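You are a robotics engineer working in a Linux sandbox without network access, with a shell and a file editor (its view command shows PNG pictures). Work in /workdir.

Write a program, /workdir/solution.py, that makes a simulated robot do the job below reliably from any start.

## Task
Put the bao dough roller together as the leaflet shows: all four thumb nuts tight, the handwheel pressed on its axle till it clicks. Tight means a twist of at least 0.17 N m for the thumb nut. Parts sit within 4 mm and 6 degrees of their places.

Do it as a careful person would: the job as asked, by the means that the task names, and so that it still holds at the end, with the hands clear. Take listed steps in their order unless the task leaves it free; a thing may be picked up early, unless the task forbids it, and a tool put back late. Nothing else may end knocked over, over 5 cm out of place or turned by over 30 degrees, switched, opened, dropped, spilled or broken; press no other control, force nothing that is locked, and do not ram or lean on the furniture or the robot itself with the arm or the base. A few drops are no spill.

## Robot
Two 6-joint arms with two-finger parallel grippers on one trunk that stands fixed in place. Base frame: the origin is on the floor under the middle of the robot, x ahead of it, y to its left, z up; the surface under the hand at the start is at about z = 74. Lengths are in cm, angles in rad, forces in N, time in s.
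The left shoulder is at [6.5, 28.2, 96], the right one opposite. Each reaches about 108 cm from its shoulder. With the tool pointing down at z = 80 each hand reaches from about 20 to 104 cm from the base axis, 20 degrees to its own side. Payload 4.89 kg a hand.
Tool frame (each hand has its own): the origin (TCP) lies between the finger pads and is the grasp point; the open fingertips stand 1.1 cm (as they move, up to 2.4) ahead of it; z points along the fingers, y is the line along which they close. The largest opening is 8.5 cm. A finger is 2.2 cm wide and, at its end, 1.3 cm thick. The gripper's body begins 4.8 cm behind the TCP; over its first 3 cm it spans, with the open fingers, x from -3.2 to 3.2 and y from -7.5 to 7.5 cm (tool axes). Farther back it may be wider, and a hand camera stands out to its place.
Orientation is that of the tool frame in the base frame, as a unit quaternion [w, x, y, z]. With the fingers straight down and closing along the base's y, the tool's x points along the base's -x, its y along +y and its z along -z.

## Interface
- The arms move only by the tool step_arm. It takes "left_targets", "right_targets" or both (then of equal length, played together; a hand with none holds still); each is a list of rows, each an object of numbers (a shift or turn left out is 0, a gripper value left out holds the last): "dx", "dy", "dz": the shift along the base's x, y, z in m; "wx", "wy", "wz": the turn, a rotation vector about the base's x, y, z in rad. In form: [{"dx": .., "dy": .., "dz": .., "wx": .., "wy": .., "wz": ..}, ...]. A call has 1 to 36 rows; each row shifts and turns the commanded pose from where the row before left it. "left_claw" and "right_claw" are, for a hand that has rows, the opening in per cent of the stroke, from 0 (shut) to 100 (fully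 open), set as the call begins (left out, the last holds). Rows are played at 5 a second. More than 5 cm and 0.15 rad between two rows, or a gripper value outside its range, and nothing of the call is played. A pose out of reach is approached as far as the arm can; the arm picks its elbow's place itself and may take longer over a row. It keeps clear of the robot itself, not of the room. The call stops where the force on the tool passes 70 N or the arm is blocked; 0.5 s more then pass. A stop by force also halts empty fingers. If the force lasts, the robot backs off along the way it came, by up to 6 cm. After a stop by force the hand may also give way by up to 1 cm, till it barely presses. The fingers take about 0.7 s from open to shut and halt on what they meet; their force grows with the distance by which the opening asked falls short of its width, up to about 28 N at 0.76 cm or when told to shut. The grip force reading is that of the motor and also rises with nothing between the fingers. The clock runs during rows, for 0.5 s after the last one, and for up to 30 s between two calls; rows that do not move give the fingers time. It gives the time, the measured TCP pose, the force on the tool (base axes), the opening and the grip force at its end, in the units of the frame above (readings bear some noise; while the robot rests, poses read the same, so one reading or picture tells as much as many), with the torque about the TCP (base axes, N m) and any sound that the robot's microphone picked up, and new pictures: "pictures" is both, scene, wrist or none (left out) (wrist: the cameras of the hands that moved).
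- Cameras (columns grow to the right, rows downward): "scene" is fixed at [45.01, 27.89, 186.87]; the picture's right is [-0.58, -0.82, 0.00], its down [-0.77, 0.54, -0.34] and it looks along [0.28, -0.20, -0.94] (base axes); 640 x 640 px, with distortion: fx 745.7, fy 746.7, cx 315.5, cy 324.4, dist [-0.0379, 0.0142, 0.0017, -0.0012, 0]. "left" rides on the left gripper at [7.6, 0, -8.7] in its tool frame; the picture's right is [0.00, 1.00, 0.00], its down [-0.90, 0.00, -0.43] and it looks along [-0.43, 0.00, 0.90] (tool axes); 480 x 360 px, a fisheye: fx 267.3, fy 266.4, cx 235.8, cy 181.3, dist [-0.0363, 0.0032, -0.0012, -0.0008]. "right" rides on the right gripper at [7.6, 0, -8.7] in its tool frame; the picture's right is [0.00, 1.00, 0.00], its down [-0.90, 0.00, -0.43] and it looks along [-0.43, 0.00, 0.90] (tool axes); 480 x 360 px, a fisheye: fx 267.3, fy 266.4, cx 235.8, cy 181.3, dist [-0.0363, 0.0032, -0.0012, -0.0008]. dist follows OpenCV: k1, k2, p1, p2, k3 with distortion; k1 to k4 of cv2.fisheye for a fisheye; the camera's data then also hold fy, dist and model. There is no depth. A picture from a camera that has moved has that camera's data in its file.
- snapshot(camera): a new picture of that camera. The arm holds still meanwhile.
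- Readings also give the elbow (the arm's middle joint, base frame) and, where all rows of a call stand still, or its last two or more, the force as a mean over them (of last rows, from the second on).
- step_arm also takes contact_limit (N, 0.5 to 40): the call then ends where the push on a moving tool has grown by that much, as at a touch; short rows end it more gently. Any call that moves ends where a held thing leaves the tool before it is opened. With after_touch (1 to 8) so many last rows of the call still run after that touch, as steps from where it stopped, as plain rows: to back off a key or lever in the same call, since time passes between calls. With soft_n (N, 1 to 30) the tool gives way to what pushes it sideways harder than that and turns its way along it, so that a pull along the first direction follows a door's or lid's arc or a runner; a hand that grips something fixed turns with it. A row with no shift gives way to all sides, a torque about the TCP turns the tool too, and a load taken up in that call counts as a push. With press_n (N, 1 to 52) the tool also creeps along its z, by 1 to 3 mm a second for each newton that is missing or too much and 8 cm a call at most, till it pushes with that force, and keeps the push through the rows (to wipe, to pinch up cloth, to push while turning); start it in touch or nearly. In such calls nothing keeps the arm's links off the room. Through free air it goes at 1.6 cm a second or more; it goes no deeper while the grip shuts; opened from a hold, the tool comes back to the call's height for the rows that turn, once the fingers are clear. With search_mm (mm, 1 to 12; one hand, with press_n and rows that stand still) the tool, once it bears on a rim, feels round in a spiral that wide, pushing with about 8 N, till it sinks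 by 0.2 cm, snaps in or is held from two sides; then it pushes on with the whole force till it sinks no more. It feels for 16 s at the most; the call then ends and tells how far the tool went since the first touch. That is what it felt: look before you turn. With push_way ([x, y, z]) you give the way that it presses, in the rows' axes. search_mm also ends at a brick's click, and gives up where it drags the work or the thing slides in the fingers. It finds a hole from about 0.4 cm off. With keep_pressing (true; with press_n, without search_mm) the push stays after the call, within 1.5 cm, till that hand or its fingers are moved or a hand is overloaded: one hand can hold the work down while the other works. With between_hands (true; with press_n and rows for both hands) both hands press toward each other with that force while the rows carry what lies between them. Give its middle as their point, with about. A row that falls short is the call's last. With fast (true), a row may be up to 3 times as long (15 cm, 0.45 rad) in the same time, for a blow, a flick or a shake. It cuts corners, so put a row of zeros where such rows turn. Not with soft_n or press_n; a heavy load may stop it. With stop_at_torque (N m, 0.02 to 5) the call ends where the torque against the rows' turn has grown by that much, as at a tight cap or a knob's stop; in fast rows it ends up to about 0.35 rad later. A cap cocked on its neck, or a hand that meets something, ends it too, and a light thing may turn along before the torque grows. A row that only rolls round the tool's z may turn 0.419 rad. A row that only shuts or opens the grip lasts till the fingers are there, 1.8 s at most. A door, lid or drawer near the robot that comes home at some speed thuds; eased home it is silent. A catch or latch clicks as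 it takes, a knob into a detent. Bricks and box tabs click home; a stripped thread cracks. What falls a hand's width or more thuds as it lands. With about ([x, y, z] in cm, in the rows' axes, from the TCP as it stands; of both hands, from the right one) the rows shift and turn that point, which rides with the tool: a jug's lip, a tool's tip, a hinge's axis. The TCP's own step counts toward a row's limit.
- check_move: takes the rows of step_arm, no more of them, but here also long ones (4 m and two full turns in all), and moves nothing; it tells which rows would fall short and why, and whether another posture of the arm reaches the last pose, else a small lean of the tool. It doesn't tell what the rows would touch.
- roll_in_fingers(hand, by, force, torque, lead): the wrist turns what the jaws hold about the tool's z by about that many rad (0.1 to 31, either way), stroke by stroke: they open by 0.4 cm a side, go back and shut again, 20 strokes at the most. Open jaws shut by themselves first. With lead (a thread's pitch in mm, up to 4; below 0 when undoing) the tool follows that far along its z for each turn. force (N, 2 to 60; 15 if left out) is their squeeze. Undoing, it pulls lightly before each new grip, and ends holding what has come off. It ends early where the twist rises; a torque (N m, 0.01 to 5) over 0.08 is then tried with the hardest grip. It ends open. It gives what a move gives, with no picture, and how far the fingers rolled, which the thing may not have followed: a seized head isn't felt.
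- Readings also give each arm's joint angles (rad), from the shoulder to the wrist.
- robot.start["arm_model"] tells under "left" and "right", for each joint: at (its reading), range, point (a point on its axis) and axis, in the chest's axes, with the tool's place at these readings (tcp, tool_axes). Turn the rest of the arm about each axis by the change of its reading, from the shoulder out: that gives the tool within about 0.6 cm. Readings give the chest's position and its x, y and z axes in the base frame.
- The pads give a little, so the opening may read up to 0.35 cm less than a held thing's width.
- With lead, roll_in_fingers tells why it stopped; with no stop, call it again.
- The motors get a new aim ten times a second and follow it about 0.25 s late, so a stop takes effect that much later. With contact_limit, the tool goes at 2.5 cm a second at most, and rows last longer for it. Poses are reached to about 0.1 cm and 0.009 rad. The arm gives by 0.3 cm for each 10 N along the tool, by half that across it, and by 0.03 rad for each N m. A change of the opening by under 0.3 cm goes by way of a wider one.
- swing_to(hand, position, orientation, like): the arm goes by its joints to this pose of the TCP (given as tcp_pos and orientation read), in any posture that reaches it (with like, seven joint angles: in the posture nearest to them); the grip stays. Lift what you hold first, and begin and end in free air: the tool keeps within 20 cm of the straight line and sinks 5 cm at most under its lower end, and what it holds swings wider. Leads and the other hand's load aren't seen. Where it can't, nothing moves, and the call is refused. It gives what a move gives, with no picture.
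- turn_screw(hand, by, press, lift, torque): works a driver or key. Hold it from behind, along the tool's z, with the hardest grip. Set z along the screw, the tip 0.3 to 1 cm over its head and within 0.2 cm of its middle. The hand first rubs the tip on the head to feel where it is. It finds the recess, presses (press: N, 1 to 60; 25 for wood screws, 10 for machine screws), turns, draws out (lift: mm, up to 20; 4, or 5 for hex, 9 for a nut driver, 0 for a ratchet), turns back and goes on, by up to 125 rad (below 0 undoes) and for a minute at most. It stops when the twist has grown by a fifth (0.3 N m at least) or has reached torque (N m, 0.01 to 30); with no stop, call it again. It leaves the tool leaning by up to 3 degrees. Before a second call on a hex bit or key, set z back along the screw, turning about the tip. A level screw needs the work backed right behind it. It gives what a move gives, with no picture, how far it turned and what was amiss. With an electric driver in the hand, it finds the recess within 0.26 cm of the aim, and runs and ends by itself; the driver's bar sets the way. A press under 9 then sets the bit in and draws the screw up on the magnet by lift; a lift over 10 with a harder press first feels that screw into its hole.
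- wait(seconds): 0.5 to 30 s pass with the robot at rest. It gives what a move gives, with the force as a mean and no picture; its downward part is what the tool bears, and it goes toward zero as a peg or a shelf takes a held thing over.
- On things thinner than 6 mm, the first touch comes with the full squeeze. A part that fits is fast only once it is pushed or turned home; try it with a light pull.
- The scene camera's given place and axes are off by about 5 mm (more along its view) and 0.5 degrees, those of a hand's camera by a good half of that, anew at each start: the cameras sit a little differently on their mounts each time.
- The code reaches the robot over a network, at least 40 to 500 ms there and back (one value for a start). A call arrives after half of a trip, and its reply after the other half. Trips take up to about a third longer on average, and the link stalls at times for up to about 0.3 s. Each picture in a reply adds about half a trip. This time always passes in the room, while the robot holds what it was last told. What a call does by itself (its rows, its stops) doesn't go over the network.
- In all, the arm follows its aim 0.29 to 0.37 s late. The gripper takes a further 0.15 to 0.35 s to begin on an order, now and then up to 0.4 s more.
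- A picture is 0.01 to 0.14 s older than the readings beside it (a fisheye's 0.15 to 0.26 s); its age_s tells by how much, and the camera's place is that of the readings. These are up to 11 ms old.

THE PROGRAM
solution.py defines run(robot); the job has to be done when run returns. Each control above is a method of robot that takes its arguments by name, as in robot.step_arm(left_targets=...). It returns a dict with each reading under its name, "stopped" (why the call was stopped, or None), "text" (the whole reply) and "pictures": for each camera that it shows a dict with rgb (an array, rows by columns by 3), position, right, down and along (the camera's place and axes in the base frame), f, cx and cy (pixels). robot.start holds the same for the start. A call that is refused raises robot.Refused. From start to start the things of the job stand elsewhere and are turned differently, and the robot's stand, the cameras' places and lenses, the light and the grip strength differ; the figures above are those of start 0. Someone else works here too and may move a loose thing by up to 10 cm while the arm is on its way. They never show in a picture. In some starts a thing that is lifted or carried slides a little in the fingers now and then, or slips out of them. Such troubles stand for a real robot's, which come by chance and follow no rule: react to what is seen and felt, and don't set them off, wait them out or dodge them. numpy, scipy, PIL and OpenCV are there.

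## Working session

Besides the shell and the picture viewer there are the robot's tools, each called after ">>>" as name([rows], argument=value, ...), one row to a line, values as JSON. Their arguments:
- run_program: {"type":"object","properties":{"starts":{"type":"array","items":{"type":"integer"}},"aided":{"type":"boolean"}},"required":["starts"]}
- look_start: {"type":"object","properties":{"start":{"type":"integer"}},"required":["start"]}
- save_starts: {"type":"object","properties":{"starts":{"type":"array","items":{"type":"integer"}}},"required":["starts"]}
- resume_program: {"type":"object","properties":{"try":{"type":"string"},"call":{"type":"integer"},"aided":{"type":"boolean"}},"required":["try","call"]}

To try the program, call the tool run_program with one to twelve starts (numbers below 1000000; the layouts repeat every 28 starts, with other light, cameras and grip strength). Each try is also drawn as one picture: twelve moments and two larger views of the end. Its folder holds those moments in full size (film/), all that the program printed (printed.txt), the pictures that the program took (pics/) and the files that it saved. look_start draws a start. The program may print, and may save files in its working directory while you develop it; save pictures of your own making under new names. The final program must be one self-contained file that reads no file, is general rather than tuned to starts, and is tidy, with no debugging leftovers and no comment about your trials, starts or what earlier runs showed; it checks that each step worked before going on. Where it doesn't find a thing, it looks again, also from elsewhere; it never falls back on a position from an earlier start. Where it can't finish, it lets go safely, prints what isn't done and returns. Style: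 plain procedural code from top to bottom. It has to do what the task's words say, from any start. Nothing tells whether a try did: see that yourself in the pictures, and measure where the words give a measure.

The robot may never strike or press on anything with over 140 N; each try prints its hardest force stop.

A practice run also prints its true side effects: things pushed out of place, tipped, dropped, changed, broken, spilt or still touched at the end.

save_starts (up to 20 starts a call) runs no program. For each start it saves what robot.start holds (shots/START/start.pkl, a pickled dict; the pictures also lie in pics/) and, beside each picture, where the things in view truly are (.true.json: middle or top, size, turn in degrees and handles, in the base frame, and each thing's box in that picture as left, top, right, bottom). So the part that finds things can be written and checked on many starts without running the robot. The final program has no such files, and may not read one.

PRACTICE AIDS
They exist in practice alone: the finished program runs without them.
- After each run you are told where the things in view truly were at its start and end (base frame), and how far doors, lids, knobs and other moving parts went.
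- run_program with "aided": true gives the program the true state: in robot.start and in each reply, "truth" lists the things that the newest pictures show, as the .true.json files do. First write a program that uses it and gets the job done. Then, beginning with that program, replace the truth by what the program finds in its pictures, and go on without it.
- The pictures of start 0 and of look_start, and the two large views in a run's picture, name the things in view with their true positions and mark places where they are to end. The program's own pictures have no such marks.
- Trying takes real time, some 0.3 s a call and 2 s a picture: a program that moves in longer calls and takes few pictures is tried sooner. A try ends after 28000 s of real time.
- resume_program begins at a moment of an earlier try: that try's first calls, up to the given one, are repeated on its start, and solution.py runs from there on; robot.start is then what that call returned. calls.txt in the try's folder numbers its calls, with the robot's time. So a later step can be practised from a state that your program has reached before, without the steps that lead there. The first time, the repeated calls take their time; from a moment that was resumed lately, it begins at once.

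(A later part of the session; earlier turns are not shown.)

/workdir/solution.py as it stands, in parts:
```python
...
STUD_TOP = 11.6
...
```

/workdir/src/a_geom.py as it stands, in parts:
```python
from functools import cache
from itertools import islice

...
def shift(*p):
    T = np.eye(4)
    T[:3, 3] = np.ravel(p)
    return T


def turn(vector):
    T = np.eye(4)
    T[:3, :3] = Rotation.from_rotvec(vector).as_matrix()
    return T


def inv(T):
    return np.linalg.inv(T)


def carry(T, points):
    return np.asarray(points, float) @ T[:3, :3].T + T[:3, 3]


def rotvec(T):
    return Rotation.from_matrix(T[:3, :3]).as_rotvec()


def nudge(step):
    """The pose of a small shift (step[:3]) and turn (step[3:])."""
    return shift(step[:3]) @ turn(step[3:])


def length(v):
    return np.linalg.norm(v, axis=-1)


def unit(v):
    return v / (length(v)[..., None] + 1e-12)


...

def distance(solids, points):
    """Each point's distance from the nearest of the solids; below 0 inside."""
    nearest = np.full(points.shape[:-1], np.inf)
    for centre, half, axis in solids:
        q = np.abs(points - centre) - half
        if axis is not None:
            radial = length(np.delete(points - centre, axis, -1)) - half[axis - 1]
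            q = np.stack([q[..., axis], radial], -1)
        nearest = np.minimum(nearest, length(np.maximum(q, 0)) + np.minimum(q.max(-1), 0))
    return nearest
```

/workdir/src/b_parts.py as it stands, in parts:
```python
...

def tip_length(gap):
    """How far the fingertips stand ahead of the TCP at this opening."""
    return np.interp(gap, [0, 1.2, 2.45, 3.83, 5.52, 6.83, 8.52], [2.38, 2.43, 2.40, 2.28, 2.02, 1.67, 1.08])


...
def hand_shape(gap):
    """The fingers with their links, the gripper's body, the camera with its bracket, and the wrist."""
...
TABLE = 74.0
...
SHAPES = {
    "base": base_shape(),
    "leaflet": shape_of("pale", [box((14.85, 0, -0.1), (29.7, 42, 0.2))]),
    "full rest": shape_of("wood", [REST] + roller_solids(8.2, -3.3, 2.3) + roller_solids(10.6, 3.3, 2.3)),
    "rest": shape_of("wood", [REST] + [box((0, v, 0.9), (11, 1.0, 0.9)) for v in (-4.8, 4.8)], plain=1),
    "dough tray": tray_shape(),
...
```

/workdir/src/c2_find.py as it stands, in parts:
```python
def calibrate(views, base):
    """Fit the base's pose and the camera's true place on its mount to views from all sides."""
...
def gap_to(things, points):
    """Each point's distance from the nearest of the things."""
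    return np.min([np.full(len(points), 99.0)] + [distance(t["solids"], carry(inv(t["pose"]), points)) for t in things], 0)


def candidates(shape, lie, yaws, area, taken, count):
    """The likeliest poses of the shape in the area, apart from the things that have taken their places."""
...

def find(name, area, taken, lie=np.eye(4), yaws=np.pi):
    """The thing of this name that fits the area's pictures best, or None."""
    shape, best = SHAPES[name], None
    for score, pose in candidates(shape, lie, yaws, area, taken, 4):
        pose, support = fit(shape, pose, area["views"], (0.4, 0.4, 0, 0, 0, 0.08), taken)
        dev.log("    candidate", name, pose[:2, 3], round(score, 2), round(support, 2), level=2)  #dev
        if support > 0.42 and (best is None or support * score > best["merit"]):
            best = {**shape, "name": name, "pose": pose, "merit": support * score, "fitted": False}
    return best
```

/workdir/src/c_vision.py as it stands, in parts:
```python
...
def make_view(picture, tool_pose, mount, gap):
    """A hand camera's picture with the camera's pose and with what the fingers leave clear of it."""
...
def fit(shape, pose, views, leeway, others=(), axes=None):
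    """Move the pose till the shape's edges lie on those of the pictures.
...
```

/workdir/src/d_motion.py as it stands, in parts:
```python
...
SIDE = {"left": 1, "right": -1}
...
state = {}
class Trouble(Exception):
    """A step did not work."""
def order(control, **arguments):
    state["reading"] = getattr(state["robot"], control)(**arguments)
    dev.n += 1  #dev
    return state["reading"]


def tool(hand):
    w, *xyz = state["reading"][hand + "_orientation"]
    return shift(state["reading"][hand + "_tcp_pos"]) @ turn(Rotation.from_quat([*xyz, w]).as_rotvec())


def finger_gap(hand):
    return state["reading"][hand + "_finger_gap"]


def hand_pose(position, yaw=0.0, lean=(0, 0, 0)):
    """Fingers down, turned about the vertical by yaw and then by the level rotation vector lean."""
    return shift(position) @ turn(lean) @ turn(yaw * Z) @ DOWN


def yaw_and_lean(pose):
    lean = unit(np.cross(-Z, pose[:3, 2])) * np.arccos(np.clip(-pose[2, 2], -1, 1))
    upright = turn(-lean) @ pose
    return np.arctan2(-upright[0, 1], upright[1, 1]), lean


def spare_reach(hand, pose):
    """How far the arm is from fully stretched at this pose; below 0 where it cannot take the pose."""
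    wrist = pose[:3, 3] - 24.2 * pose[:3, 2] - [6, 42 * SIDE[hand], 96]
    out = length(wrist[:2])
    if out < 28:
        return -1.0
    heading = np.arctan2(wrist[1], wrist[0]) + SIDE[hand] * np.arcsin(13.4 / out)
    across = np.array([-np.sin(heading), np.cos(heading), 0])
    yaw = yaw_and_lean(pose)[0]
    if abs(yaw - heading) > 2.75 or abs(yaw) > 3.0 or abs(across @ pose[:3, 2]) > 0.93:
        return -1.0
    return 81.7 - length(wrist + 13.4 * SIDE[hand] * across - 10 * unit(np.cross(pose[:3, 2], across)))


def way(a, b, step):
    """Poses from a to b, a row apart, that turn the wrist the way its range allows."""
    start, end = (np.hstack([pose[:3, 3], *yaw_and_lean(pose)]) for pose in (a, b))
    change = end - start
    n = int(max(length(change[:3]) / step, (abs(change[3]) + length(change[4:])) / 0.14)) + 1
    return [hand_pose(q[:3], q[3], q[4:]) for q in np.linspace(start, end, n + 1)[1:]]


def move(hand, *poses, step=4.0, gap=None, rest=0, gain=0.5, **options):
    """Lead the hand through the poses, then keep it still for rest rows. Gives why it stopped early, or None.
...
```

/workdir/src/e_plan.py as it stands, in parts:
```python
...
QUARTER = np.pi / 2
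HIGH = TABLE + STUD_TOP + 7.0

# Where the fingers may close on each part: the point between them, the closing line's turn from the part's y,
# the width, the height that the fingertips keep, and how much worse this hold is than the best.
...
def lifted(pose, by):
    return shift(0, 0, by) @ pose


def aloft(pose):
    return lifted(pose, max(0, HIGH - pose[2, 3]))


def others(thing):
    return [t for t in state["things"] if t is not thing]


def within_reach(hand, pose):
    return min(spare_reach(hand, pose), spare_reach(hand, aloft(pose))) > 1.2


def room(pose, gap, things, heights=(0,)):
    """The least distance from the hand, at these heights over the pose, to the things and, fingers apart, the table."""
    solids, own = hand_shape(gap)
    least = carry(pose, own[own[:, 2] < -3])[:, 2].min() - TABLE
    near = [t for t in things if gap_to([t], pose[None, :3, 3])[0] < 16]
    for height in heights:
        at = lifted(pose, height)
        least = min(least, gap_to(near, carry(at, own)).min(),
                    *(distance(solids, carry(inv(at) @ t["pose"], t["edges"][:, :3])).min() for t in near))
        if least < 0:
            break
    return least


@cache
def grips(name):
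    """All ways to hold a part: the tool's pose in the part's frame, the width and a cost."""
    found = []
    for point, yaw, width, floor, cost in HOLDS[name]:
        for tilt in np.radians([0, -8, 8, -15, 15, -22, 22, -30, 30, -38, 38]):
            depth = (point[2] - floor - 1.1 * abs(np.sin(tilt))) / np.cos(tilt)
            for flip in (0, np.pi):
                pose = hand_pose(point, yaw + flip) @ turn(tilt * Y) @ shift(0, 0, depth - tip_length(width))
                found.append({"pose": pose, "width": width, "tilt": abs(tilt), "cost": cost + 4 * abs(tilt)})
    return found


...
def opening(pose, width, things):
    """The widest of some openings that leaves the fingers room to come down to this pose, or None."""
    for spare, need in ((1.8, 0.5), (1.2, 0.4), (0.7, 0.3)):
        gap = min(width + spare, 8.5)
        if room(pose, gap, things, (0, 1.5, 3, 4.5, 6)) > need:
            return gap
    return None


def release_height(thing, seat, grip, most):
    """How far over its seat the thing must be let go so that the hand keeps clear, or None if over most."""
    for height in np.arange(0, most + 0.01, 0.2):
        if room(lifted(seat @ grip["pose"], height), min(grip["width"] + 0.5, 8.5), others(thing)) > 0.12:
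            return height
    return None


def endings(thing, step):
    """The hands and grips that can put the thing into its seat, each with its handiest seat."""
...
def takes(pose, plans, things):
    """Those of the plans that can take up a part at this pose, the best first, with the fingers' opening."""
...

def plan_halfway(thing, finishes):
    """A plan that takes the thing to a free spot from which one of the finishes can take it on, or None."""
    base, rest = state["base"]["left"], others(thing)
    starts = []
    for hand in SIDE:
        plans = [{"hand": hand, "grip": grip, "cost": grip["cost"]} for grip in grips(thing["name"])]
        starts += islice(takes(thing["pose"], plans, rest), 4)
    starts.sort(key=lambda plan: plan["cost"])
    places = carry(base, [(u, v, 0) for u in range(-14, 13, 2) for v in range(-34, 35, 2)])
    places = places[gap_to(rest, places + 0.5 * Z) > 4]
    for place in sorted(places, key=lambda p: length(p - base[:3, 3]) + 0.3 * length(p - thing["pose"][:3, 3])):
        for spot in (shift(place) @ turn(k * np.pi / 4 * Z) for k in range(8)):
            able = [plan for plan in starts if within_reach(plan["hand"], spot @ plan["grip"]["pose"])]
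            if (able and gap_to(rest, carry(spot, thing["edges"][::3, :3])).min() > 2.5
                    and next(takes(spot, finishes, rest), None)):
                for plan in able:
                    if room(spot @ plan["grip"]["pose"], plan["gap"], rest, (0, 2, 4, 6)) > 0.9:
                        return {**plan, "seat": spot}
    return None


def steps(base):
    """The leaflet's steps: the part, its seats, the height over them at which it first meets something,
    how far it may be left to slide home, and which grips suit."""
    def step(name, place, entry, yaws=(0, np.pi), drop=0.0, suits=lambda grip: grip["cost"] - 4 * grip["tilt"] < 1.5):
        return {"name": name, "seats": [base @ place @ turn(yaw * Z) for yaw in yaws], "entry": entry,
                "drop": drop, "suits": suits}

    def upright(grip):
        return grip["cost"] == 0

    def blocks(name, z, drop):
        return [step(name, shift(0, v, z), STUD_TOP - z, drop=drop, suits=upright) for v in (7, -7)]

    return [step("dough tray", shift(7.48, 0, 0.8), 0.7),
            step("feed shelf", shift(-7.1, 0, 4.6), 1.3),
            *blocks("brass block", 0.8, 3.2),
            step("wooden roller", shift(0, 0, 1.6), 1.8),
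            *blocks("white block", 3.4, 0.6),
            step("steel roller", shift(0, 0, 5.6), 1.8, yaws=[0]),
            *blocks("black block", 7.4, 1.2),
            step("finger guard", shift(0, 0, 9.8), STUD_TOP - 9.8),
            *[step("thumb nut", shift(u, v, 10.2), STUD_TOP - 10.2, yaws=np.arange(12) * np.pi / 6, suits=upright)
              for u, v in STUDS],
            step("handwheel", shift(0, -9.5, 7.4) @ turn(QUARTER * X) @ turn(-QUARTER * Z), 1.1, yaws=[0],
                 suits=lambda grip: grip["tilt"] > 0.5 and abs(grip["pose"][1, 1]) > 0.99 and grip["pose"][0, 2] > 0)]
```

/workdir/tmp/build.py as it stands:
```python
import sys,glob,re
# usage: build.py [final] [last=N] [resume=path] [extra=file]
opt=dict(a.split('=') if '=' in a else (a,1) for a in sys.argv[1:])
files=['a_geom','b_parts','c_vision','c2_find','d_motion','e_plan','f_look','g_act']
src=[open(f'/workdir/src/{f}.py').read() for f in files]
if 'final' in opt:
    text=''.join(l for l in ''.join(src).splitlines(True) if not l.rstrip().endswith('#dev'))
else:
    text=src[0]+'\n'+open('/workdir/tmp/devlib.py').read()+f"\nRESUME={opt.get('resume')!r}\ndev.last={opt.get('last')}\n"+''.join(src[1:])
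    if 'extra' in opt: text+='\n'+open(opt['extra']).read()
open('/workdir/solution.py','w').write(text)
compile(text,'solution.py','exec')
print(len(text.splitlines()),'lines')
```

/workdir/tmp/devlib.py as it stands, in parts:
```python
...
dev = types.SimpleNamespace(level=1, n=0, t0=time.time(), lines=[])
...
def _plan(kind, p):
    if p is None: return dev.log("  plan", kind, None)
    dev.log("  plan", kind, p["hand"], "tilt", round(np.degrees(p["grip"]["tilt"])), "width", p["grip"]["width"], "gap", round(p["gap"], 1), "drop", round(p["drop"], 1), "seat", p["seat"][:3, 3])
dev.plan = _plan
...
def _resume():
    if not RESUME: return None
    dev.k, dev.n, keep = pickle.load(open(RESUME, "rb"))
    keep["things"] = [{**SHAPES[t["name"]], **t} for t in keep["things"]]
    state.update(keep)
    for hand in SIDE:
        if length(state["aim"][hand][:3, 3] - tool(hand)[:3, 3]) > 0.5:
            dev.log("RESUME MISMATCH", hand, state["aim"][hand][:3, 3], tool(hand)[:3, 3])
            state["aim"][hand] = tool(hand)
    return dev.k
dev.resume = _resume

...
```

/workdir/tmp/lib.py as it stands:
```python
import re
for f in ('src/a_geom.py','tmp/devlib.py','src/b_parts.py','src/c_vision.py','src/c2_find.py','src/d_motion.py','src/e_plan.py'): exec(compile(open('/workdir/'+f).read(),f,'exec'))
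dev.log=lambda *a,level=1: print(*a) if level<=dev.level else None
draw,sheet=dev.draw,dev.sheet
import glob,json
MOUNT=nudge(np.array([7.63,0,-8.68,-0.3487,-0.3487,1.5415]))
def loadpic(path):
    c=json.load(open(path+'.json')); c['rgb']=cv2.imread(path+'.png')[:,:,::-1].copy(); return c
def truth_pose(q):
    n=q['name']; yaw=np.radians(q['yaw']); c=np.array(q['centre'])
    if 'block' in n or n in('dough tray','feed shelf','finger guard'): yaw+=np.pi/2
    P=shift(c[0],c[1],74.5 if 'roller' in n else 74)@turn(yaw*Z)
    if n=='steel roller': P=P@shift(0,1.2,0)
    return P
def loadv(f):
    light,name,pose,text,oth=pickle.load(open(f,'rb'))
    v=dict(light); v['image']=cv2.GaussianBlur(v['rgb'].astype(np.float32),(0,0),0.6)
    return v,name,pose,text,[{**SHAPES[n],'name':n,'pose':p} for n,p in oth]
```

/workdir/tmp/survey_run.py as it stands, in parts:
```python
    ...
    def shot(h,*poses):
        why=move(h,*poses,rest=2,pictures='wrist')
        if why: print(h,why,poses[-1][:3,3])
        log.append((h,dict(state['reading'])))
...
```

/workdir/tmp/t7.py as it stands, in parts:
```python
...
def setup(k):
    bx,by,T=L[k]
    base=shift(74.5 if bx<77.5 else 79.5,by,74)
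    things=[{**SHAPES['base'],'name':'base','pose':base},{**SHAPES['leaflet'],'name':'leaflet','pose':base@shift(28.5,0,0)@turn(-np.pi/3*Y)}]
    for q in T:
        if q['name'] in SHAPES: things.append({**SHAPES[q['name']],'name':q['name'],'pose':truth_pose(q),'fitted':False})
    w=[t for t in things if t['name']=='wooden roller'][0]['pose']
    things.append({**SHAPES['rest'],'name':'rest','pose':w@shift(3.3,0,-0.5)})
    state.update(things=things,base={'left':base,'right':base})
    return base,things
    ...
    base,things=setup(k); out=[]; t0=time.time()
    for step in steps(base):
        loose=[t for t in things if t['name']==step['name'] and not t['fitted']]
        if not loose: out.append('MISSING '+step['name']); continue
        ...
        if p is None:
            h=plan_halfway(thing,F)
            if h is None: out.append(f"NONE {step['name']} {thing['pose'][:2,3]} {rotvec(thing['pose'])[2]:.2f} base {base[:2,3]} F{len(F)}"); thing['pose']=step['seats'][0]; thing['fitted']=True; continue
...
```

```bash
cd /workdir; cat > src/f_look.py <<'E'


# ---------------------------------------------------------------- looking round

PARTS = (["finger guard", "feed shelf", "dough tray", "handwheel", "wooden roller", "steel roller"]
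         + ["brass block", "white block", "black block"] * 2 + ["thumb nut"] * 4)
LOW_CORNER, HIGH_CORNER = np.array([54.0, -55.0]), np.array([112.0, 55.0])
ON_TABLE = (0.3, 0.3, 0, 0, 0, 0.04)


def go(hand, *poses, **options):
    stopped = move(hand, *poses, **options)
    if stopped:
        raise Trouble(f"the {hand} hand was stopped: {stopped}")


def travel(hand, pose, **options):
    """Up, across above everything, and down to the pose."""
    go(hand, aloft(state["aim"][hand]), aloft(pose), pose, **options)


def view_of(hand, reading):
    view = make_view(reading["pictures"][hand], tool(hand, reading), state["mount"][hand], reading[hand + "_finger_gap"])
    dev.views.append((dev.n, hand, view))  #dev
    return view


def look(hand, *poses, **options):
    go(hand, *poses, rest=2, pictures="wrist", **options)
    return view_of(hand, state["reading"])


def park(hand):
    parked = hand_pose((54, 44 * SIDE[hand], 102))
    if length(tool(hand)[:3, 3] - parked[:3, 3]) > 1:
        travel(hand, parked)


def use(hand):
    park("left" if hand == "right" else "right")


def sweep(yaw):
    """Each hand pictures its half of the table. Gives (hand, reading) for each picture."""
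    shots = []
    for hand, side in SIDE.items():
        use(hand)
        for x, y, lean in ((68, 38, 0), (88, 37, 0.2), (86, 12, 0.2), (68, 12, 0)):
            travel(hand, hand_pose((x, y * side, 97), yaw * side, -lean * Y), gap=8.5, rest=2, pictures="wrist")
            shots.append((hand, state["reading"]))
    return shots


def area_of(shots, low=LOW_CORNER, high=HIGH_CORNER):
    return {"views": [view_of(*shot) for shot in shots], "low": low, "high": high}


def find_base():
    """Find the roller's base and calibrate each hand's camera on it. Gives the pictures of the table."""
    shots = []
    for yaw in (0, 1.2, -1.2):
        shots += sweep(yaw)
        base = find("base", area_of(shots), [], yaws=0.6)
        if base:
            break
    else:
        raise Trouble("the roller's base is not to be seen")
    for hand in ("right", "left"):
        use(hand)
        own, side = [shot for shot in shots if shot[0] == hand], SIDE[hand]
        for dx, dy, yaw, tilt in ((0, 0, QUARTER * side, 0.1), (-2, 0, 0, 0), (0, 3 * side, -QUARTER * side, -0.2)):
            look(hand, hand_pose(base["pose"][:3, 3] + [dx, dy, 16], yaw) @ turn(tilt * Y))
            own.append((hand, state["reading"]))
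        base["pose"], correction, support = calibrate(area_of(own)["views"], base["pose"])
        dev.log("calibrated", hand, base["pose"][:2, 3], rotvec(base["pose"]), correction[:3, 3], support)  #dev
        if support < 0.55:
            raise Trouble("the roller's base is not to be made out")
        state["mount"][hand] = state["mount"][hand] @ correction
    state["base"] = base["pose"]
    state["things"].append(base)
    return shots


def find_stands(shots):
    """Find the leaflet, which stands behind the base, and the rest that the rollers lie on."""
    things = state["things"]
    behind = area_of(shots, state["base"][:2, 3] + [14, -25], state["base"][:2, 3] + [40, 25])
    leaflet = find("leaflet", behind, things, [turn(-np.pi / 3 * Y)], 0.3)
    things += [leaflet] * bool(leaflet)
    rest = find("full rest", area_of(shots), things)
    if rest:
        things.append(thing_at("rest", rest["pose"]))
        things.append(thing_at("wooden roller", rest["pose"] @ shift(-3.3, 0, 0.5)))
        things.append(thing_at("steel roller", rest["pose"] @ shift(3.3, 0, 0.5)))


def loose(name=None):
    return [t for t in state["things"] if t["name"] in PARTS and not t["fitted"] and name in (None, t["name"])]


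def take_stock(shots):
    """Check where the loose parts lie and search for those that are not there. Tells whether all are found."""
    area = area_of(shots)
    for thing in loose():
        thing["pose"], support = fit(thing, thing["pose"], area["views"], ON_TABLE, others(thing))
        dev.log("    stock", thing["name"], round(support, 2), level=2)  #dev
        if support < 0.45:
            state["things"] = others(thing)
    for k, name in enumerate(PARTS):
        if sum(t["name"] == name for t in state["things"]) < PARTS[:k + 1].count(name):
            thing = find(name, area, state["things"], LIES.get(name, [np.eye(4)]))
            state["things"] += [thing] * bool(thing)
            dev.log("found", name, *([thing["pose"][:3, 3], dev.err(thing), round(thing["merit"], 2)] if thing else [None]))  #dev
    return sum(t["name"] in PARTS for t in state["things"]) == len(PARTS)


def look_round(shots=None):
    """Find all loose parts, if need be with more pictures from elsewhere."""
    shots = shots or sweep(0)
    for yaw in (1.2, -1.2):
        if take_stock(shots):
            return
        shots = shots + sweep(yaw)
    take_stock(shots)
E
cat > src/g_act.py <<'E'


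# ---------------------------------------------------------------- handling

IN_HAND = (0.03, 0.02, 0.4, 0.01, 0.04, 0.003)
IN_SEAT = (0.2, 0.2, 0.2, 0.02, 0.02, 0.02)


def over(seat, height):
    return seat @ shift(0, 0, height)


def approach(hand, pose, way):
    """Come to the pose in short stages, so that the arm's steady error is averaged out."""
    for k in range(1, 6):
        go(hand, shift(0.3 * (5 - k) * way) @ pose, gain=1 / k)
    dev.log("    approached", (tool(hand) - pose)[:3, 3], rotvec(inv(pose) @ tool(hand)))  #dev


def sight(thing, view, leeway=ON_TABLE):
    """Correct the thing's pose from a new view."""
    pose, support = fit(thing, thing["pose"], [view], leeway, others(thing))
    off = length(pose[:3, 3] - thing["pose"][:3, 3])
    dev.log("    sight", thing["name"], pose[:3, 3], "off", round(off, 3), "support", round(support, 2), dev.err({**thing, "pose": pose}))  #dev
    dev.overlay(view, thing, pose, f"s{support:.2f} o{off:.2f}")  #dev
    if support < 0.33 or off > 1:
        raise Trouble(f"the {thing['name']} is not where it should be")
    thing["pose"] = pose


def pick(thing, plan):
    """Take the thing up. Gives the load: the plan with the thing, where it came from and its pose in the tool's frame."""
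    hand, grip = plan["hand"], plan["grip"]
    use(hand)
    travel(hand, aloft(thing["pose"] @ grip["pose"]), gap=plan["gap"])
    sight(thing, look(hand, lifted(thing["pose"] @ grip["pose"], 6)))
    sight(thing, look(hand, thing["pose"] @ grip["pose"], step=0.6, contact_limit=6))
    go(hand, thing["pose"] @ grip["pose"])
    go(hand, gap=0, rest=1, gain=0)
    view = look(hand, gain=0)
    dev.log("    gap", finger_gap(hand), state["reading"][hand + "_gripper_force"], state["reading"][hand + "_force"])  #dev
    try:
        if not holding(plan):
            raise Trouble(f"the fingers missed the {thing['name']}")
        sight(thing, view)
    except Trouble:
        go(hand, gap=plan["gap"], rest=1, gain=0)
        raise
    state["load"] = {**plan, "thing": thing, "origin": thing["pose"], "held": inv(tool(hand)) @ thing["pose"]}
    go(hand, lifted(tool(hand), 2), step=1)
    return state["load"]


def holding(plan):
    return max(plan["grip"]["width"] - 0.5, 0.12) < finger_gap(plan["hand"]) < plan["grip"]["width"] + 0.3


def check_hold(load, view):
    """See how the thing sits in the fingers now: it may have slid down, sagged or fallen out."""
    hand, thing = load["hand"], load["thing"]
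    if not holding(load):
        dev.log("    LOST", finger_gap(hand), [q for q in state["reading"].get("truth", []) if q["name"] == thing["name"]])  #dev
        raise Trouble(f"the {thing['name']} has slipped out")
    axes = view["tool"] @ shift(0, 0, tip_length(finger_gap(hand)) - 0.6)
    level = unit(np.cross(axes[:3, 1], Z))
    axes[:3, :3] = np.c_[level, axes[:3, 1], np.cross(level, axes[:3, 1])]
    pose, support = fit(thing, view["tool"] @ load["held"], [view], IN_HAND, (), axes)
    dev.log("    in hand", (pose - view["tool"] @ load["held"])[:3, 3], rotvec(inv(view["tool"]) @ pose @ inv(load["held"])), "support", round(support, 2), "gap", finger_gap(hand), dev.err({**thing, "pose": pose}), "prior", dev.err({**thing, "pose": view["tool"] @ load["held"]}))  #dev
    dev.overlay(view, thing, pose, f"h{support:.2f}")  #dev
    if support > 0.3:
        load["held"] = inv(view["tool"]) @ pose


def tool_for(load, pose):
    return pose @ inv(load["held"])


def height_over(load, seat):
    return (inv(seat) @ tool(load["hand"]) @ load["held"])[2, 3]


def bring(load, pose):
    travel(load["hand"], aloft(tool_for(load, pose)))
    check_hold(load, look(load["hand"], tool_for(load, pose), step=2))


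def lower(load, seat, height, step, limit):
    """Lower the load to this height over the seat, or till it bears on something. Gives the height reached."""
    hand = load["hand"]
    move(hand, tool_for(load, over(seat, height)), step=step, gain=0.2, contact_limit=limit)
    dev.log("    down", (tool(hand) @ load["held"] - seat)[:3, 3], state["reading"][hand + "_force"])  #dev
    if height_over(load, seat) > max(height, 0) + 0.3 or not holding(load):
        check_hold(load, look(hand, gain=0))
    return height_over(load, seat)


def release(load):
    """Open the fingers and draw back. Gives a view of the thing."""
    hand = load["hand"]
    go(hand, gap=min(load["grip"]["width"] + 0.5, 8.5), rest=1, gain=0)
    state["load"] = None
    go(hand, lifted(state["aim"][hand], 2), step=1)
    return look(hand, lifted(tool(hand), 4))


def set_down(load, spot):
    thing = load["thing"]
    bring(load, lifted(spot, 4.5))
    move(load["hand"], tool_for(load, lifted(spot, 0.8)), step=0.6, contact_limit=6)
    move(load["hand"], tool_for(load, lifted(spot, -0.3)), step=0.15, contact_limit=4)
    thing["pose"] = spot
    sight(thing, release(load))


def spiral(seat, k):
    return seat @ shift(0.05 * np.sqrt(k) * np.array([np.cos(2.4 * k), np.sin(2.4 * k), 0]))


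def put(load):
    """Thread the thing onto its studs or pins, or lay it into its bed, and see that it sits."""
    hand, thing, seat, entry, drop = (load[key] for key in ("hand", "thing", "seat", "entry", "drop"))
    bring(load, over(seat, entry + 2))
    for k in range(8):
        aim = spiral(seat, k)
        approach(hand, tool_for(load, over(aim, entry + 0.3)), Z)
        height = lower(load, aim, max(entry - 1, 0), 0.15, 10)
        if height < entry - min(0.5, 0.4 * entry):
            break
    else:
        raise Trouble(f"the {thing['name']} does not go in")
    for _ in range(3):
        if height > drop + 0.9:
            height = lower(load, aim, drop + 0.6, 0.4, 18)
    if lower(load, aim, drop - 0.1, 0.15, 8) > drop + 0.7:
        raise Trouble(f"the {thing['name']} does not go down")
    thing["pose"] = seat
    sight(thing, release(load), IN_SEAT)
    miss = inv(seat) @ thing["pose"]
    dev.log("    seated", miss[:3, 3], np.degrees(rotvec(miss)))  #dev
    if length(miss[:3, 3]) > 0.45 or length(rotvec(miss)) > 0.09:
        raise Trouble(f"the {thing['name']} does not sit right")


def screw(load):
    hand, thing, seat, entry = (load[key] for key in ("hand", "thing", "seat", "entry"))
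    bring(load, over(seat, entry + 2))
    approach(hand, tool_for(load, over(seat, entry + 0.3)), Z)
    lower(load, seat, entry - 0.9, 0.1, 6)
    state["load"] = None
    for k in range(8):
        reading = order("roll_in_fingers", hand=hand, by=6.28 if k < 2 else 12.56, force=15, torque=0.24, lead=dev.lead)
        dev.text(height_over(load, seat))  #dev
        state["aim"][hand] = tool(hand)
        view = look(hand, gain=0)
        thing["pose"] = over(seat, height_over(load, seat))
        try:
            sight(thing, view, (0.03, 0.03, 0.4, 0, 0, 0))
        except Trouble:
            pass
        if (inv(seat) @ thing["pose"])[2, 3] < 0.1 and k > 1:
            break
    go(hand, lifted(state["aim"][hand], 3), step=1)


def press(load):
    hand, thing, seat, entry = (load[key] for key in ("hand", "thing", "seat", "entry"))
    bring(load, over(seat, entry + 2.2))
    approach(hand, tool_for(load, over(seat, entry + 0.6)), seat[:3, 2])
    lower(load, seat, entry - 1.2, 0.1, 6)
    order("step_arm", **{hand + "_targets": [{"dx": 0}] * 10}, press_n=25, search_mm=4, push_way=(-seat[:3, 2]).tolist())
    dev.text(height_over(load, seat))  #dev
    state["aim"][hand] = tool(hand)
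    check_hold(load, look(hand, gain=0))
    dev.log("    at", (inv(seat) @ tool(hand) @ load["held"])[:3, 3])  #dev
    move(hand, shift(0.4 * seat[:3, 2]) @ tool(hand), step=0.1, contact_limit=6)
    dev.text(height_over(load, seat))  #dev
    go(hand, gap=7, rest=1, gain=0)
    state["load"] = None
    look(hand, tool(hand) @ shift(0, 0, -6), step=1)
    look(hand, aloft(tool(hand)))


# ---------------------------------------------------------------- the job

def let_go():
    """Put back what a hand still holds, and raise both hands."""
    load = state["load"]
    if load and holding(load):
        try:
            set_down(load, load["origin"])
        except Trouble as trouble:
            print(trouble)
    state["load"] = None
    for hand in SIDE:
        if tool(hand)[2, 3] < HIGH - 1:
            move(hand, aloft(tool(hand)), step=1, contact_limit=15)


def stage(thing, step, obstacles):
    """Move the thing to a spot from which it can go straight to its seat."""
    plan = plan_halfway(thing, endings(thing, step), obstacles)
    dev.plan("halfway", plan)  #dev
    if plan is None:
        raise Trouble(f"there is no way to take the {thing['name']}")
    set_down(pick(thing, plan), plan["seat"])


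def make_room(steps):
    """Move the parts that could no longer be taken once the roller stands."""
    finished = [thing_at(step["name"], step["seats"][0]) for step in steps[:-1]]
    for step in steps[2:]:
        for thing in loose(step["name"]):
            if not next(takes(thing["pose"], any_grip(thing), [state["things"][0]] + finished), None):
                dev.log("MAKE ROOM", thing["name"])  #dev
                stage(thing, step, finished)


def fit_part(step):
    if not loose(step["name"]):
        raise Trouble(f"no {step['name']} is to be seen")
    thing = min(loose(step["name"]), key=lambda t: length(t["pose"][:3, 3] - step["seats"][0][:3, 3]))
    dev.log("STEP", step["name"], thing["pose"][:3, 3])  #dev
    finishes = endings(thing, step)
    if not next(takes(thing["pose"], finishes, others(thing)), None):
        stage(thing, step, [])
    plan = next(takes(thing["pose"], finishes, others(thing)), None)
    dev.plan("direct", plan)  #dev
    if plan is None:
        raise Trouble(f"there is no way to take the {thing['name']}")
    {"thumb nut": screw, "handwheel": press}.get(step["name"], put)(pick(thing, plan))
    thing.update(pose=plan["seat"], fitted=True)


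def persist(action, *arguments):
    """Try an action; where it fails, let go, look round and try again."""
    for _ in range(4):
        try:
            return action(*arguments)
        except Trouble as trouble:
            print(trouble)
            dev.log("TROUBLE", trouble)  #dev
            let_go()
            look_round()
    return action(*arguments)


def run(robot):
    state.update(robot=robot, reading=robot.start, aim={}, mount={}, things=[], load=None)
    for hand in SIDE:
        picture = robot.start["pictures"][hand]
        camera = shift(picture["position"]) @ turn(Rotation.from_matrix(np.c_[picture["right"], picture["down"], picture["along"]]).as_rotvec()) if hand in robot.start["pictures"] else None
        state["aim"][hand] = tool(hand)
        state["mount"][hand] = inv(tool(hand)) @ camera
    first = dev.resume()  #dev
    if first is None:  #dev
        shots = find_base()
        find_stands(shots)
        look_round(shots)
        persist(make_room, steps(state["base"]))
    for step in steps(state["base"])[first or 0:dev.last]:
        dev.save(step)  #dev
        persist(fit_part, step)
    for hand in SIDE:
        park(hand)
E
python3 - <<'E'
s=open('/workdir/src/g_act.py').read()
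s=s.replace('''        picture = robot.start["pictures"][hand]
        camera = shift(picture["position"]) @ turn(Rotation.from_matrix(np.c_[picture["right"], picture["down"], picture["along"]]).as_rotvec()) if hand in robot.start["pictures"] else None
        state["aim"][hand] = tool(hand)
        state["mount"][hand] = inv(tool(hand)) @ camera
''','''        state["aim"][hand] = tool(hand)
        state["mount"][hand] = MOUNT
''')
open('/workdir/src/g_act.py','w').write(s)

s=open('/workdir/src/b_parts.py').read()
s=s.replace('''def tip_length''','''# The hand camera's pose in the tool's frame by its drawing; the true one is measured at each start.
MOUNT = nudge(np.array([7.63, 0, -8.68, -0.3487, -0.3487, 1.5415]))


def tip_length''',1)
s+='''
# The ways in which a part may lie, other than upright on the table alone.
LIES = {"wooden roller": [np.eye(4), shift(0, 0, 0.5)], "steel roller": [np.eye(4), shift(0, 0, 0.5)]}


def thing_at(name, pose):
    return {**SHAPES[name], "name": name, "pose": pose, "fitted": False}
'''
open('/workdir/src/b_parts.py','w').write(s)

s=open('/workdir/src/c2_find.py').read()
a=s.index('def find(')
s=s[:a]+'''def find(name, area, taken, lies=(np.eye(4),), yaws=None):
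    """The thing of this name that fits the area's pictures best, or None."""
    shape, best = SHAPES[name], None
    for lie in lies:
        twofold = name not in ("handwheel", "steel roller", "full rest") and lie[2, 2] > 0.9
        for score, pose in candidates(shape, lie, yaws or np.pi / (1 + twofold), area, taken, 4):
            pose, support = fit(shape, pose, area["views"], (0.4, 0.4, 0, 0, 0, 0.08), taken)
            dev.log("    candidate", name, pose[:2, 3], round(score, 2), round(support, 2), level=2)  #dev
            if support > 0.42 and (best is None or support * score > best["merit"]):
                best = {**thing_at(name, pose), "merit": support * score}
    return best
'''
open('/workdir/src/c2_find.py','w').write(s)

s=open('/workdir/src/d_motion.py').read()
s=s.replace('''def tool(hand):
    w, *xyz = state["reading"][hand + "_orientation"]
    return shift(state["reading"][hand + "_tcp_pos"]) @''','''def tool(hand, reading=None):
    reading = reading or state["reading"]
    w, *xyz = reading[hand + "_orientation"]
    return shift(reading[hand + "_tcp_pos"]) @''')
open('/workdir/src/d_motion.py','w').write(s)

s=open('/workdir/src/e_plan.py').read()
a=s.index('def plan_halfway('); b=s.index('def steps(')
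s=s[:a]+'''def any_grip(thing, hands=SIDE):
    return [{"hand": hand, "grip": grip, "cost": grip["cost"]} for hand in hands for grip in grips(thing["name"])]


def plan_halfway(thing, finishes, coming):
    """A plan that takes the thing to a free spot from which one of the finishes can take it on, or None.

    coming: things that will be in the way by then.
    """
    base, rest = state["base"], others(thing) + coming
    starts = [plan for hand in SIDE for plan in islice(takes(thing["pose"], any_grip(thing, [hand]), others(thing)), 6)]
    starts.sort(key=lambda plan: plan["cost"])
    places = np.array([(x, y, TABLE) for x in range(61, 92, 2) for y in range(-44, 45, 2)], float)
    places = sorted(places[gap_to(rest, places + 0.5 * Z) > 3],
                    key=lambda p: length(p - base[:3, 3]) + 0.3 * length(p - thing["pose"][:3, 3]))
    for clear in (2.5, 1.2):
        for spot in (shift(place) @ turn(k * np.pi / 4 * Z) for place in places for k in range(8)):
            able = (plan for plan in starts if within_reach(plan["hand"], spot @ plan["grip"]["pose"])
                    and room(spot @ plan["grip"]["pose"], plan["gap"], rest, (0, 2, 4, 6)) > 0.3 * clear)
            if gap_to(rest, carry(spot, thing["edges"][::3, :3])).min() > clear and next(takes(spot, finishes, rest), None):
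                for plan in able:
                    return {**plan, "seat": spot}
    return None


'''+s[b:]
s=s.replace('''step("dough tray", shift(7.48, 0, 0.8), 0.7),''','''step("dough tray", shift(7.48, 0, 0.8), 0.7, suits=None),''')
open('/workdir/src/e_plan.py','w').write(s)
s=open('/workdir/tmp/devlib.py').read()
s=s.replace('''round(p["drop"], 1)''','''round(p.get("drop", 0), 1)''')
open('/workdir/tmp/devlib.py','w').write(s)
s=open('/workdir/tmp/t7.py').read()
s=s.replace("base={'left':base,'right':base}","base=base").replace("plan_halfway(thing,F)","plan_halfway(thing,F,[])")
s=s.replace("    for step in steps(base):\n","""    S=steps(base); fin=[thing_at(s['name'],s['seats'][0]) for s in S[:-1]]
    for step in S[2:]:
        for thing in [t for t in things if t['name']==step['name']]:
            if not next(takes(thing['pose'],any_grip(thing),[things[0]]+fin),None):
                t1=time.time(); h=plan_halfway(thing,endings(thing,step),fin); out.append(f"EARLY {thing['name']} {thing['pose'][:2,3]} {h and h['seat'][:2,3]} {time.time()-t1:.0f}s")
                if h: thing['pose']=h['seat']
    for step in S:
""")
open('/workdir/tmp/t7.py','w').write(s)
E
python3 tmp/build.py
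(OMP_NUM_THREADS=1 timeout 570 python3 tmp/t7.py $(seq 0 2 27) > tmp/p0.txt 2>&1 &) ; OMP_NUM_THREADS=1 timeout 570 python3 tmp/t7.py $(seq 1 2 27) > tmp/p1.txt 2>&1; sleep 10; sort -n tmp/p0.txt tmp/p1.txt
```

```text
1274 lines
Still running in the background as job /tmp/bash_jobs.1000/58cdd661dc0a (pid 3632).
```

```bash
cd /workdir; sort -n tmp/p0.txt tmp/p1.txt
```

```text
0 73s dough(l30>l 3s) thumb(l8>l 14s) thumb(r8>r 4s) thumb(r22>r 6s) handwheel(r8>r 3s)
1 39s brass(l8>l 4s) black(l8>l 2s) thumb(r8>l 7s) handwheel(r30>r 2s)
2 29s thumb(l15>l 6s) thumb(r15>r 2s) handwheel(r22>r 2s)
3 34s dough(r22>r 4s) brass(r38>r 3s) black(l0>r 3s) thumb(r15>r 5s) handwheel(r15>r 1s)
4 35s white(l8>l 4s) thumb(r22>l 9s) thumb(r22>l 4s)
5 100s dough(l30>l 4s) thumb(r15>r 35s) thumb(r30>r 42s)
6 29s dough(l22>r 5s) brass(l15>l 2s) thumb(r8>r 3s)
7 45s black(l30>l 3s) thumb(r15>l 11s)
8 106s brass(r30>r 3s) thumb(l15>l 37s) handwheel(r0>r 3s)
9 126s thumb(l30>l 31s) thumb(r22>r 36s) thumb(r15>r 39s)
10 131s brass(r15>r 7s) thumb(r8>r 88s)
11 74s white(l8>l 2s) black(l8>l 9s) thumb(r15>r 4s) thumb(r30>r 3s) handwheel(r0>r 16s)
12 81s dough(r15>l 8s) brass(l8>l 3s) black(l8>l 4s) thumb(l22>l 15s)
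13 85s EARLY white block [61.6 -3.5] [ 75. -16.] 7s thumb(r30>r 31s)
14 64s white(l30>l 3s) black(l30>l 2s) thumb(l22>l 4s) thumb(r8>r 32s)
15 33s dough(l15>l 3s) brass(l8>l 5s) thumb(r22>l 3s)
```

```bash
cd /workdir; python3 - <<'E'
s=open('/workdir/src/a_geom.py').read()
s=s.replace("Rotation.from_rotvec(vector).as_matrix()","cv2.Rodrigues(np.array(vector, float))[0]")
open('/workdir/src/a_geom.py','w').write(s)
s=open('/workdir/src/d_motion.py').read()
a=s.index('def yaw_and_lean'); b=s.index('def way(')
s=s[:a]+'''def yaw_and_lean(pose):
    lean = unit(np.array([pose[1, 2], -pose[0, 2], 0])) * np.arccos(min(-pose[2, 2], 1))
    upright = turn(-lean) @ pose
    return np.arctan2(-upright[0, 1], upright[1, 1]), lean


def spare_reach(hand, pose):
    """How far the arm is from fully stretched at this pose; below 0 where it cannot take the pose."""
    wrist = pose[:3, 3] - 24.2 * pose[:3, 2] - [6, 42 * SIDE[hand], 96]
    out = np.hypot(*wrist[:2])
    if not 28 < out < 93:
        return -1.0
    heading = np.arctan2(wrist[1], wrist[0]) + SIDE[hand] * np.arcsin(13.4 / out)
    across = np.array([-np.sin(heading), np.cos(heading), 0])
    yaw = yaw_and_lean(pose)[0]
    if abs(yaw - heading) > 2.75 or abs(yaw) > 3.0 or abs(across @ pose[:3, 2]) > 0.93:
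        return -1.0
    return 81.7 - length(wrist + 13.4 * SIDE[hand] * across - 10 * unit(np.cross(pose[:3, 2], across)))


'''+s[b:]
open('/workdir/src/d_motion.py','w').write(s)
s=open('/workdir/src/e_plan.py').read()
s=s.replace("return min(spare_reach(hand, pose), spare_reach(hand, aloft(pose))) > 1.2","return spare_reach(hand, pose) > 1.2 and spare_reach(hand, aloft(pose)) > 1.2")
a=s.index('    for clear in (2.5'); b=s.index('def steps(')
s=s[:a]+'''    spots = [shift(place) @ turn(k * np.pi / 4 * Z) for place in places for k in range(8)]

    @cache
    def serves(k, clear):
        return (gap_to(rest, carry(spots[k], thing["edges"][::3, :3])).min() > clear
                and any(takes(spots[k], finishes, rest)))

    for clear, plan in product((2.5, 1.2), starts):
        for k, spot in enumerate(spots):
            pose = spot @ plan["grip"]["pose"]
            if (within_reach(plan["hand"], pose) and serves(k, clear)
                    and room(pose, plan["gap"], rest, (0, 2, 4, 6)) > 0.3 * clear):
                return {**plan, "seat": spot}
    return None


'''+s[b:]
open('/workdir/src/e_plan.py','w').write(s)
s=open('/workdir/src/a_geom.py').read()
s=s.replace("import islice","import islice, product")
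open('/workdir/src/a_geom.py','w').write(s)
E
cat > tmp/t10.py <<'E'
import sys; sys.path.insert(0,'tmp'); sys.argv=['',"10"]
import cProfile,pstats
cProfile.run(open('tmp/t7.py').read(),'tmp/prof')
pstats.Stats('tmp/prof').sort_stats('cumtime').print_stats(16)
E
OMP_NUM_THREADS=1 timeout 300 python3 tmp/t10.py | cut -c1-150
```

```text
10 56s brass(r15>r 3s) thumb(r8>r 36s)
Mon Dec 21 12:34:58 2026    tmp/prof

         14132309 function calls (14102661 primitive calls) in 57.155 seconds

   Ordered by: cumulative time
   List reduced from 2181 to 16 due to restriction <16>

   ncalls  tottime  percall  cumtime  percall filename:lineno(function)
    390/1    0.007    0.000   57.159   57.159 {built-in method builtins.exec}
     2108    0.292    0.000   51.267    0.024 src/e_plan.py:41(room)
    90870   13.734    0.000   44.045    0.000 src/a_geom.py:137(distance)
      174    0.039    0.000   42.142    0.242 src/e_plan.py:106(takes)
      524    0.007    0.000   39.084    0.075 src/e_plan.py:74(opening)
        2    0.040    0.020   37.648   18.824 src/e_plan.py:119(plan_halfway)
       81    0.001    0.000   33.750    0.417 src/e_plan.py:132(serves)
       95    0.000    0.000   33.474    0.352 {built-in method builtins.any}
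    28340    0.288    0.000   25.606    0.001 src/e_plan.py:49(<genexpr>)
    40549    0.369    0.000   25.059    0.001 src/c2_find.py:86(gap_to)
  1171979   21.823    0.000   21.823    0.000 {method 'reduce' of 'numpy.ufunc' objects}
   488339    0.435    0.000   14.672    0.000 {method 'max' of 'numpy.ndarray' objects}
   612562    0.981    0.000   13.819    0.000 src/a_geom.py:42(length)
       16    0.021    0.001   13.218    0.826 src/e_plan.py:91(endings)
```

```bash
cd /workdir; python3 - <<'E'
s=open('/workdir/src/a_geom.py').read()
a=s.index('def distance(')
s=s[:a]+'''def distance(solids, points):
    """Each point's distance from the nearest of the solids; 0 inside."""
    columns = points.reshape(-1, 3).T.copy()
    nearest = np.full(columns.shape[1], np.inf)
    for centre, half, axis in solids:
        q = np.abs(columns - centre[:, None])
        if axis is not None:
            q[axis - 1], q[axis - 2] = np.hypot(q[axis - 1], q[axis - 2]), 0
        nearest = np.minimum(nearest, (np.maximum(q - half[:, None], 0) ** 2).sum(0))
    return np.sqrt(nearest).reshape(points.shape[:-1])
'''
open('/workdir/src/a_geom.py','w').write(s)
s=open('/workdir/src/e_plan.py').read()
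a=s.index('def room('); b=s.index('@cache\ndef grips')
s=s[:a]+'''def has_room(pose, gap, things, need, heights=(0,)):
    """Whether the hand, at these heights over the pose, keeps that far from the things and, fingers apart, the table."""
    solids, own = hand_shape(gap)
    if carry(pose, own[own[:, 2] < -3])[:, 2].min() - TABLE < need:
        return False
    for thing in sorted(things, key=lambda t: length(t["pose"][:3, 3] - pose[:3, 3])):
        if gap_to([thing], pose[None, :3, 3])[0] < 16:
            for height in heights:
                at = inv(thing["pose"]) @ lifted(pose, height)
                if (distance(thing["solids"], carry(at, own)).min() < need
                        or distance(solids, carry(inv(at), thing["edges"][:, :3])).min() < need):
                    return False
    return True


'''+s[b:]
s=s.replace("if room(pose, gap, things, (0, 1.5, 3, 4.5, 6)) > need:","if has_room(pose, gap, things, need, DESCENT):")
s=s.replace("""if room(lifted(seat @ grip["pose"], height), min(grip["width"] + 0.5, 8.5), others(thing)) > 0.12:""","""if has_room(lifted(seat @ grip["pose"], height), min(grip["width"] + 0.5, 8.5), others(thing), 0.12):""")
s=s.replace("""and room(pose, plan["gap"], rest, (0, 2, 4, 6)) > 0.3 * clear):""","""and has_room(pose, plan["gap"], rest, 0.3 * clear, DESCENT)):""")
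s=s.replace("HIGH = TABLE + STUD_TOP + 7.0\n","HIGH = TABLE + STUD_TOP + 7.0\nDESCENT = (0, 1.5, 3, 4.5, 6)\n")
open('/workdir/src/e_plan.py','w').write(s)
E
(OMP_NUM_THREADS=1 timeout 500 python3 tmp/t7.py $(seq 0 2 27) > tmp/p0.txt 2>&1 &) ; OMP_NUM_THREADS=1 timeout 500 python3 tmp/t7.py $(seq 1 2 27) > tmp/p1.txt 2>&1; sleep 10; sort -n tmp/p0.txt tmp/p1.txt; python3 tmp/build.py
```

```text
0 19s dough(l30>l 1s) thumb(l8>l 2s) thumb(r8>r 2s) thumb(r15>r 2s) handwheel(r8>r 1s)
1 15s brass(l8>l 1s) black(l8>l 0s) thumb(r8>l 2s) handwheel(r30>r 1s)
2 14s thumb(l15>l 3s) thumb(r15>r 2s) handwheel(r15>r 1s)
3 16s dough(r22>r 1s) brass(l0>r 1s) black(l0>r 1s) thumb(r15>r 5s) handwheel(r15>r 1s)
4 31s white(l8>l 1s) thumb(l8>l 4s) thumb(l22>l 16s)
5 31s dough(l30>l 2s) thumb(r15>r 10s) thumb(r30>r 9s)
6 15s dough(l15>l 3s) brass(l15>l 1s) thumb(r8>r 2s)
7 18s black(r22>l 1s) thumb(r8>l 4s)
8 28s brass(l15>r 1s) thumb(l15>l 9s) handwheel(r0>r 1s)
9 21s thumb(l30>l 3s) thumb(r22>r 5s) thumb(r8>r 5s)
10 28s brass(r15>r 1s) thumb(r8>r 15s)
11 17s white(l30>l 1s) black(l8>l 1s) thumb(r15>r 2s) thumb(r30>r 1s) handwheel(r0>r 4s)
12 19s dough(l15>l 3s) brass(l8>l 1s) black(l8>l 1s) thumb(l8>l 2s)
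13 22s EARLY white block [61.6 -3.5] [69. 14.] 2s thumb(r30>r 6s)
14 22s white(l22>l 1s) black(l8>l 1s) thumb(l22>l 2s) thumb(r8>r 10s)
15 14s dough(l15>l 2s) brass(l0>l 1s) thumb(r22>l 1s)
16 19s dough(l30>l 2s) thumb(l30>l 4s) thumb(l15>l 4s) handwheel(r0>r 1s)
17 50s EARLY thumb nut [78.  14.7] None 3s EARLY thumb nut [78.  14.7] None 3s EARLY thumb nut [78.  14.7] None 3s EARLY thumb nut [78.  14.7] None 3s white(l15>l 1s) NONE thumb nut [78.  14.7] 0.96 base [74.5    5.559] F24 thumb(l15>l 8s) thumb(r8>r 12s)
18 16s dough(l22>l 2s) thumb(l8>l 5s) thumb(r8>r 1s)
19 17s brass(l22>l 1s) thumb(r8>l 5s) thumb(r8>r 2s) handwheel(r30>r 1s)
20 20s dough(r38>r 1s) thumb(l8>l 2s) thumb(r8>r 8s) handwheel(r8>r 1s)
21 36s thumb(l8>l 4s) thumb(l15>l 6s) thumb(r15>r 10s) thumb(r8>r 11s)
22 19s thumb(l22>l 1s) thumb(r15>r 6s) handwheel(l22>r 4s)
23 13s dough(l38>l 1s) brass(r8>r 1s) white(l0>r 1s) black(l0>r 1s) thumb(r8>r 1s) thumb(r8>r 1s)
24 19s dough(l30>l 2s) thumb(l15>l 2s) thumb(r8>l 3s) thumb(r22>r 3s) handwheel(r15>r 1s)
25 24s dough(r38>l 2s) brass(r15>r 1s) thumb(l30>r 7s)
26 27s dough(l38>r 1s) brass(l0>r 1s) white(l0>r 1s) black(l22>r 1s) thumb(r22>r 5s) thumb(r30>r 3s) thumb(r22>r 2s) handwheel(r8>r 1s)
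27 35s white(l15>l 1s) white(l15>l 0s) thumb(l8>l 3s) thumb(l22>l 12s) thumb(r8>l 13s) handwheel(r22>r 1s)
1282 lines
```

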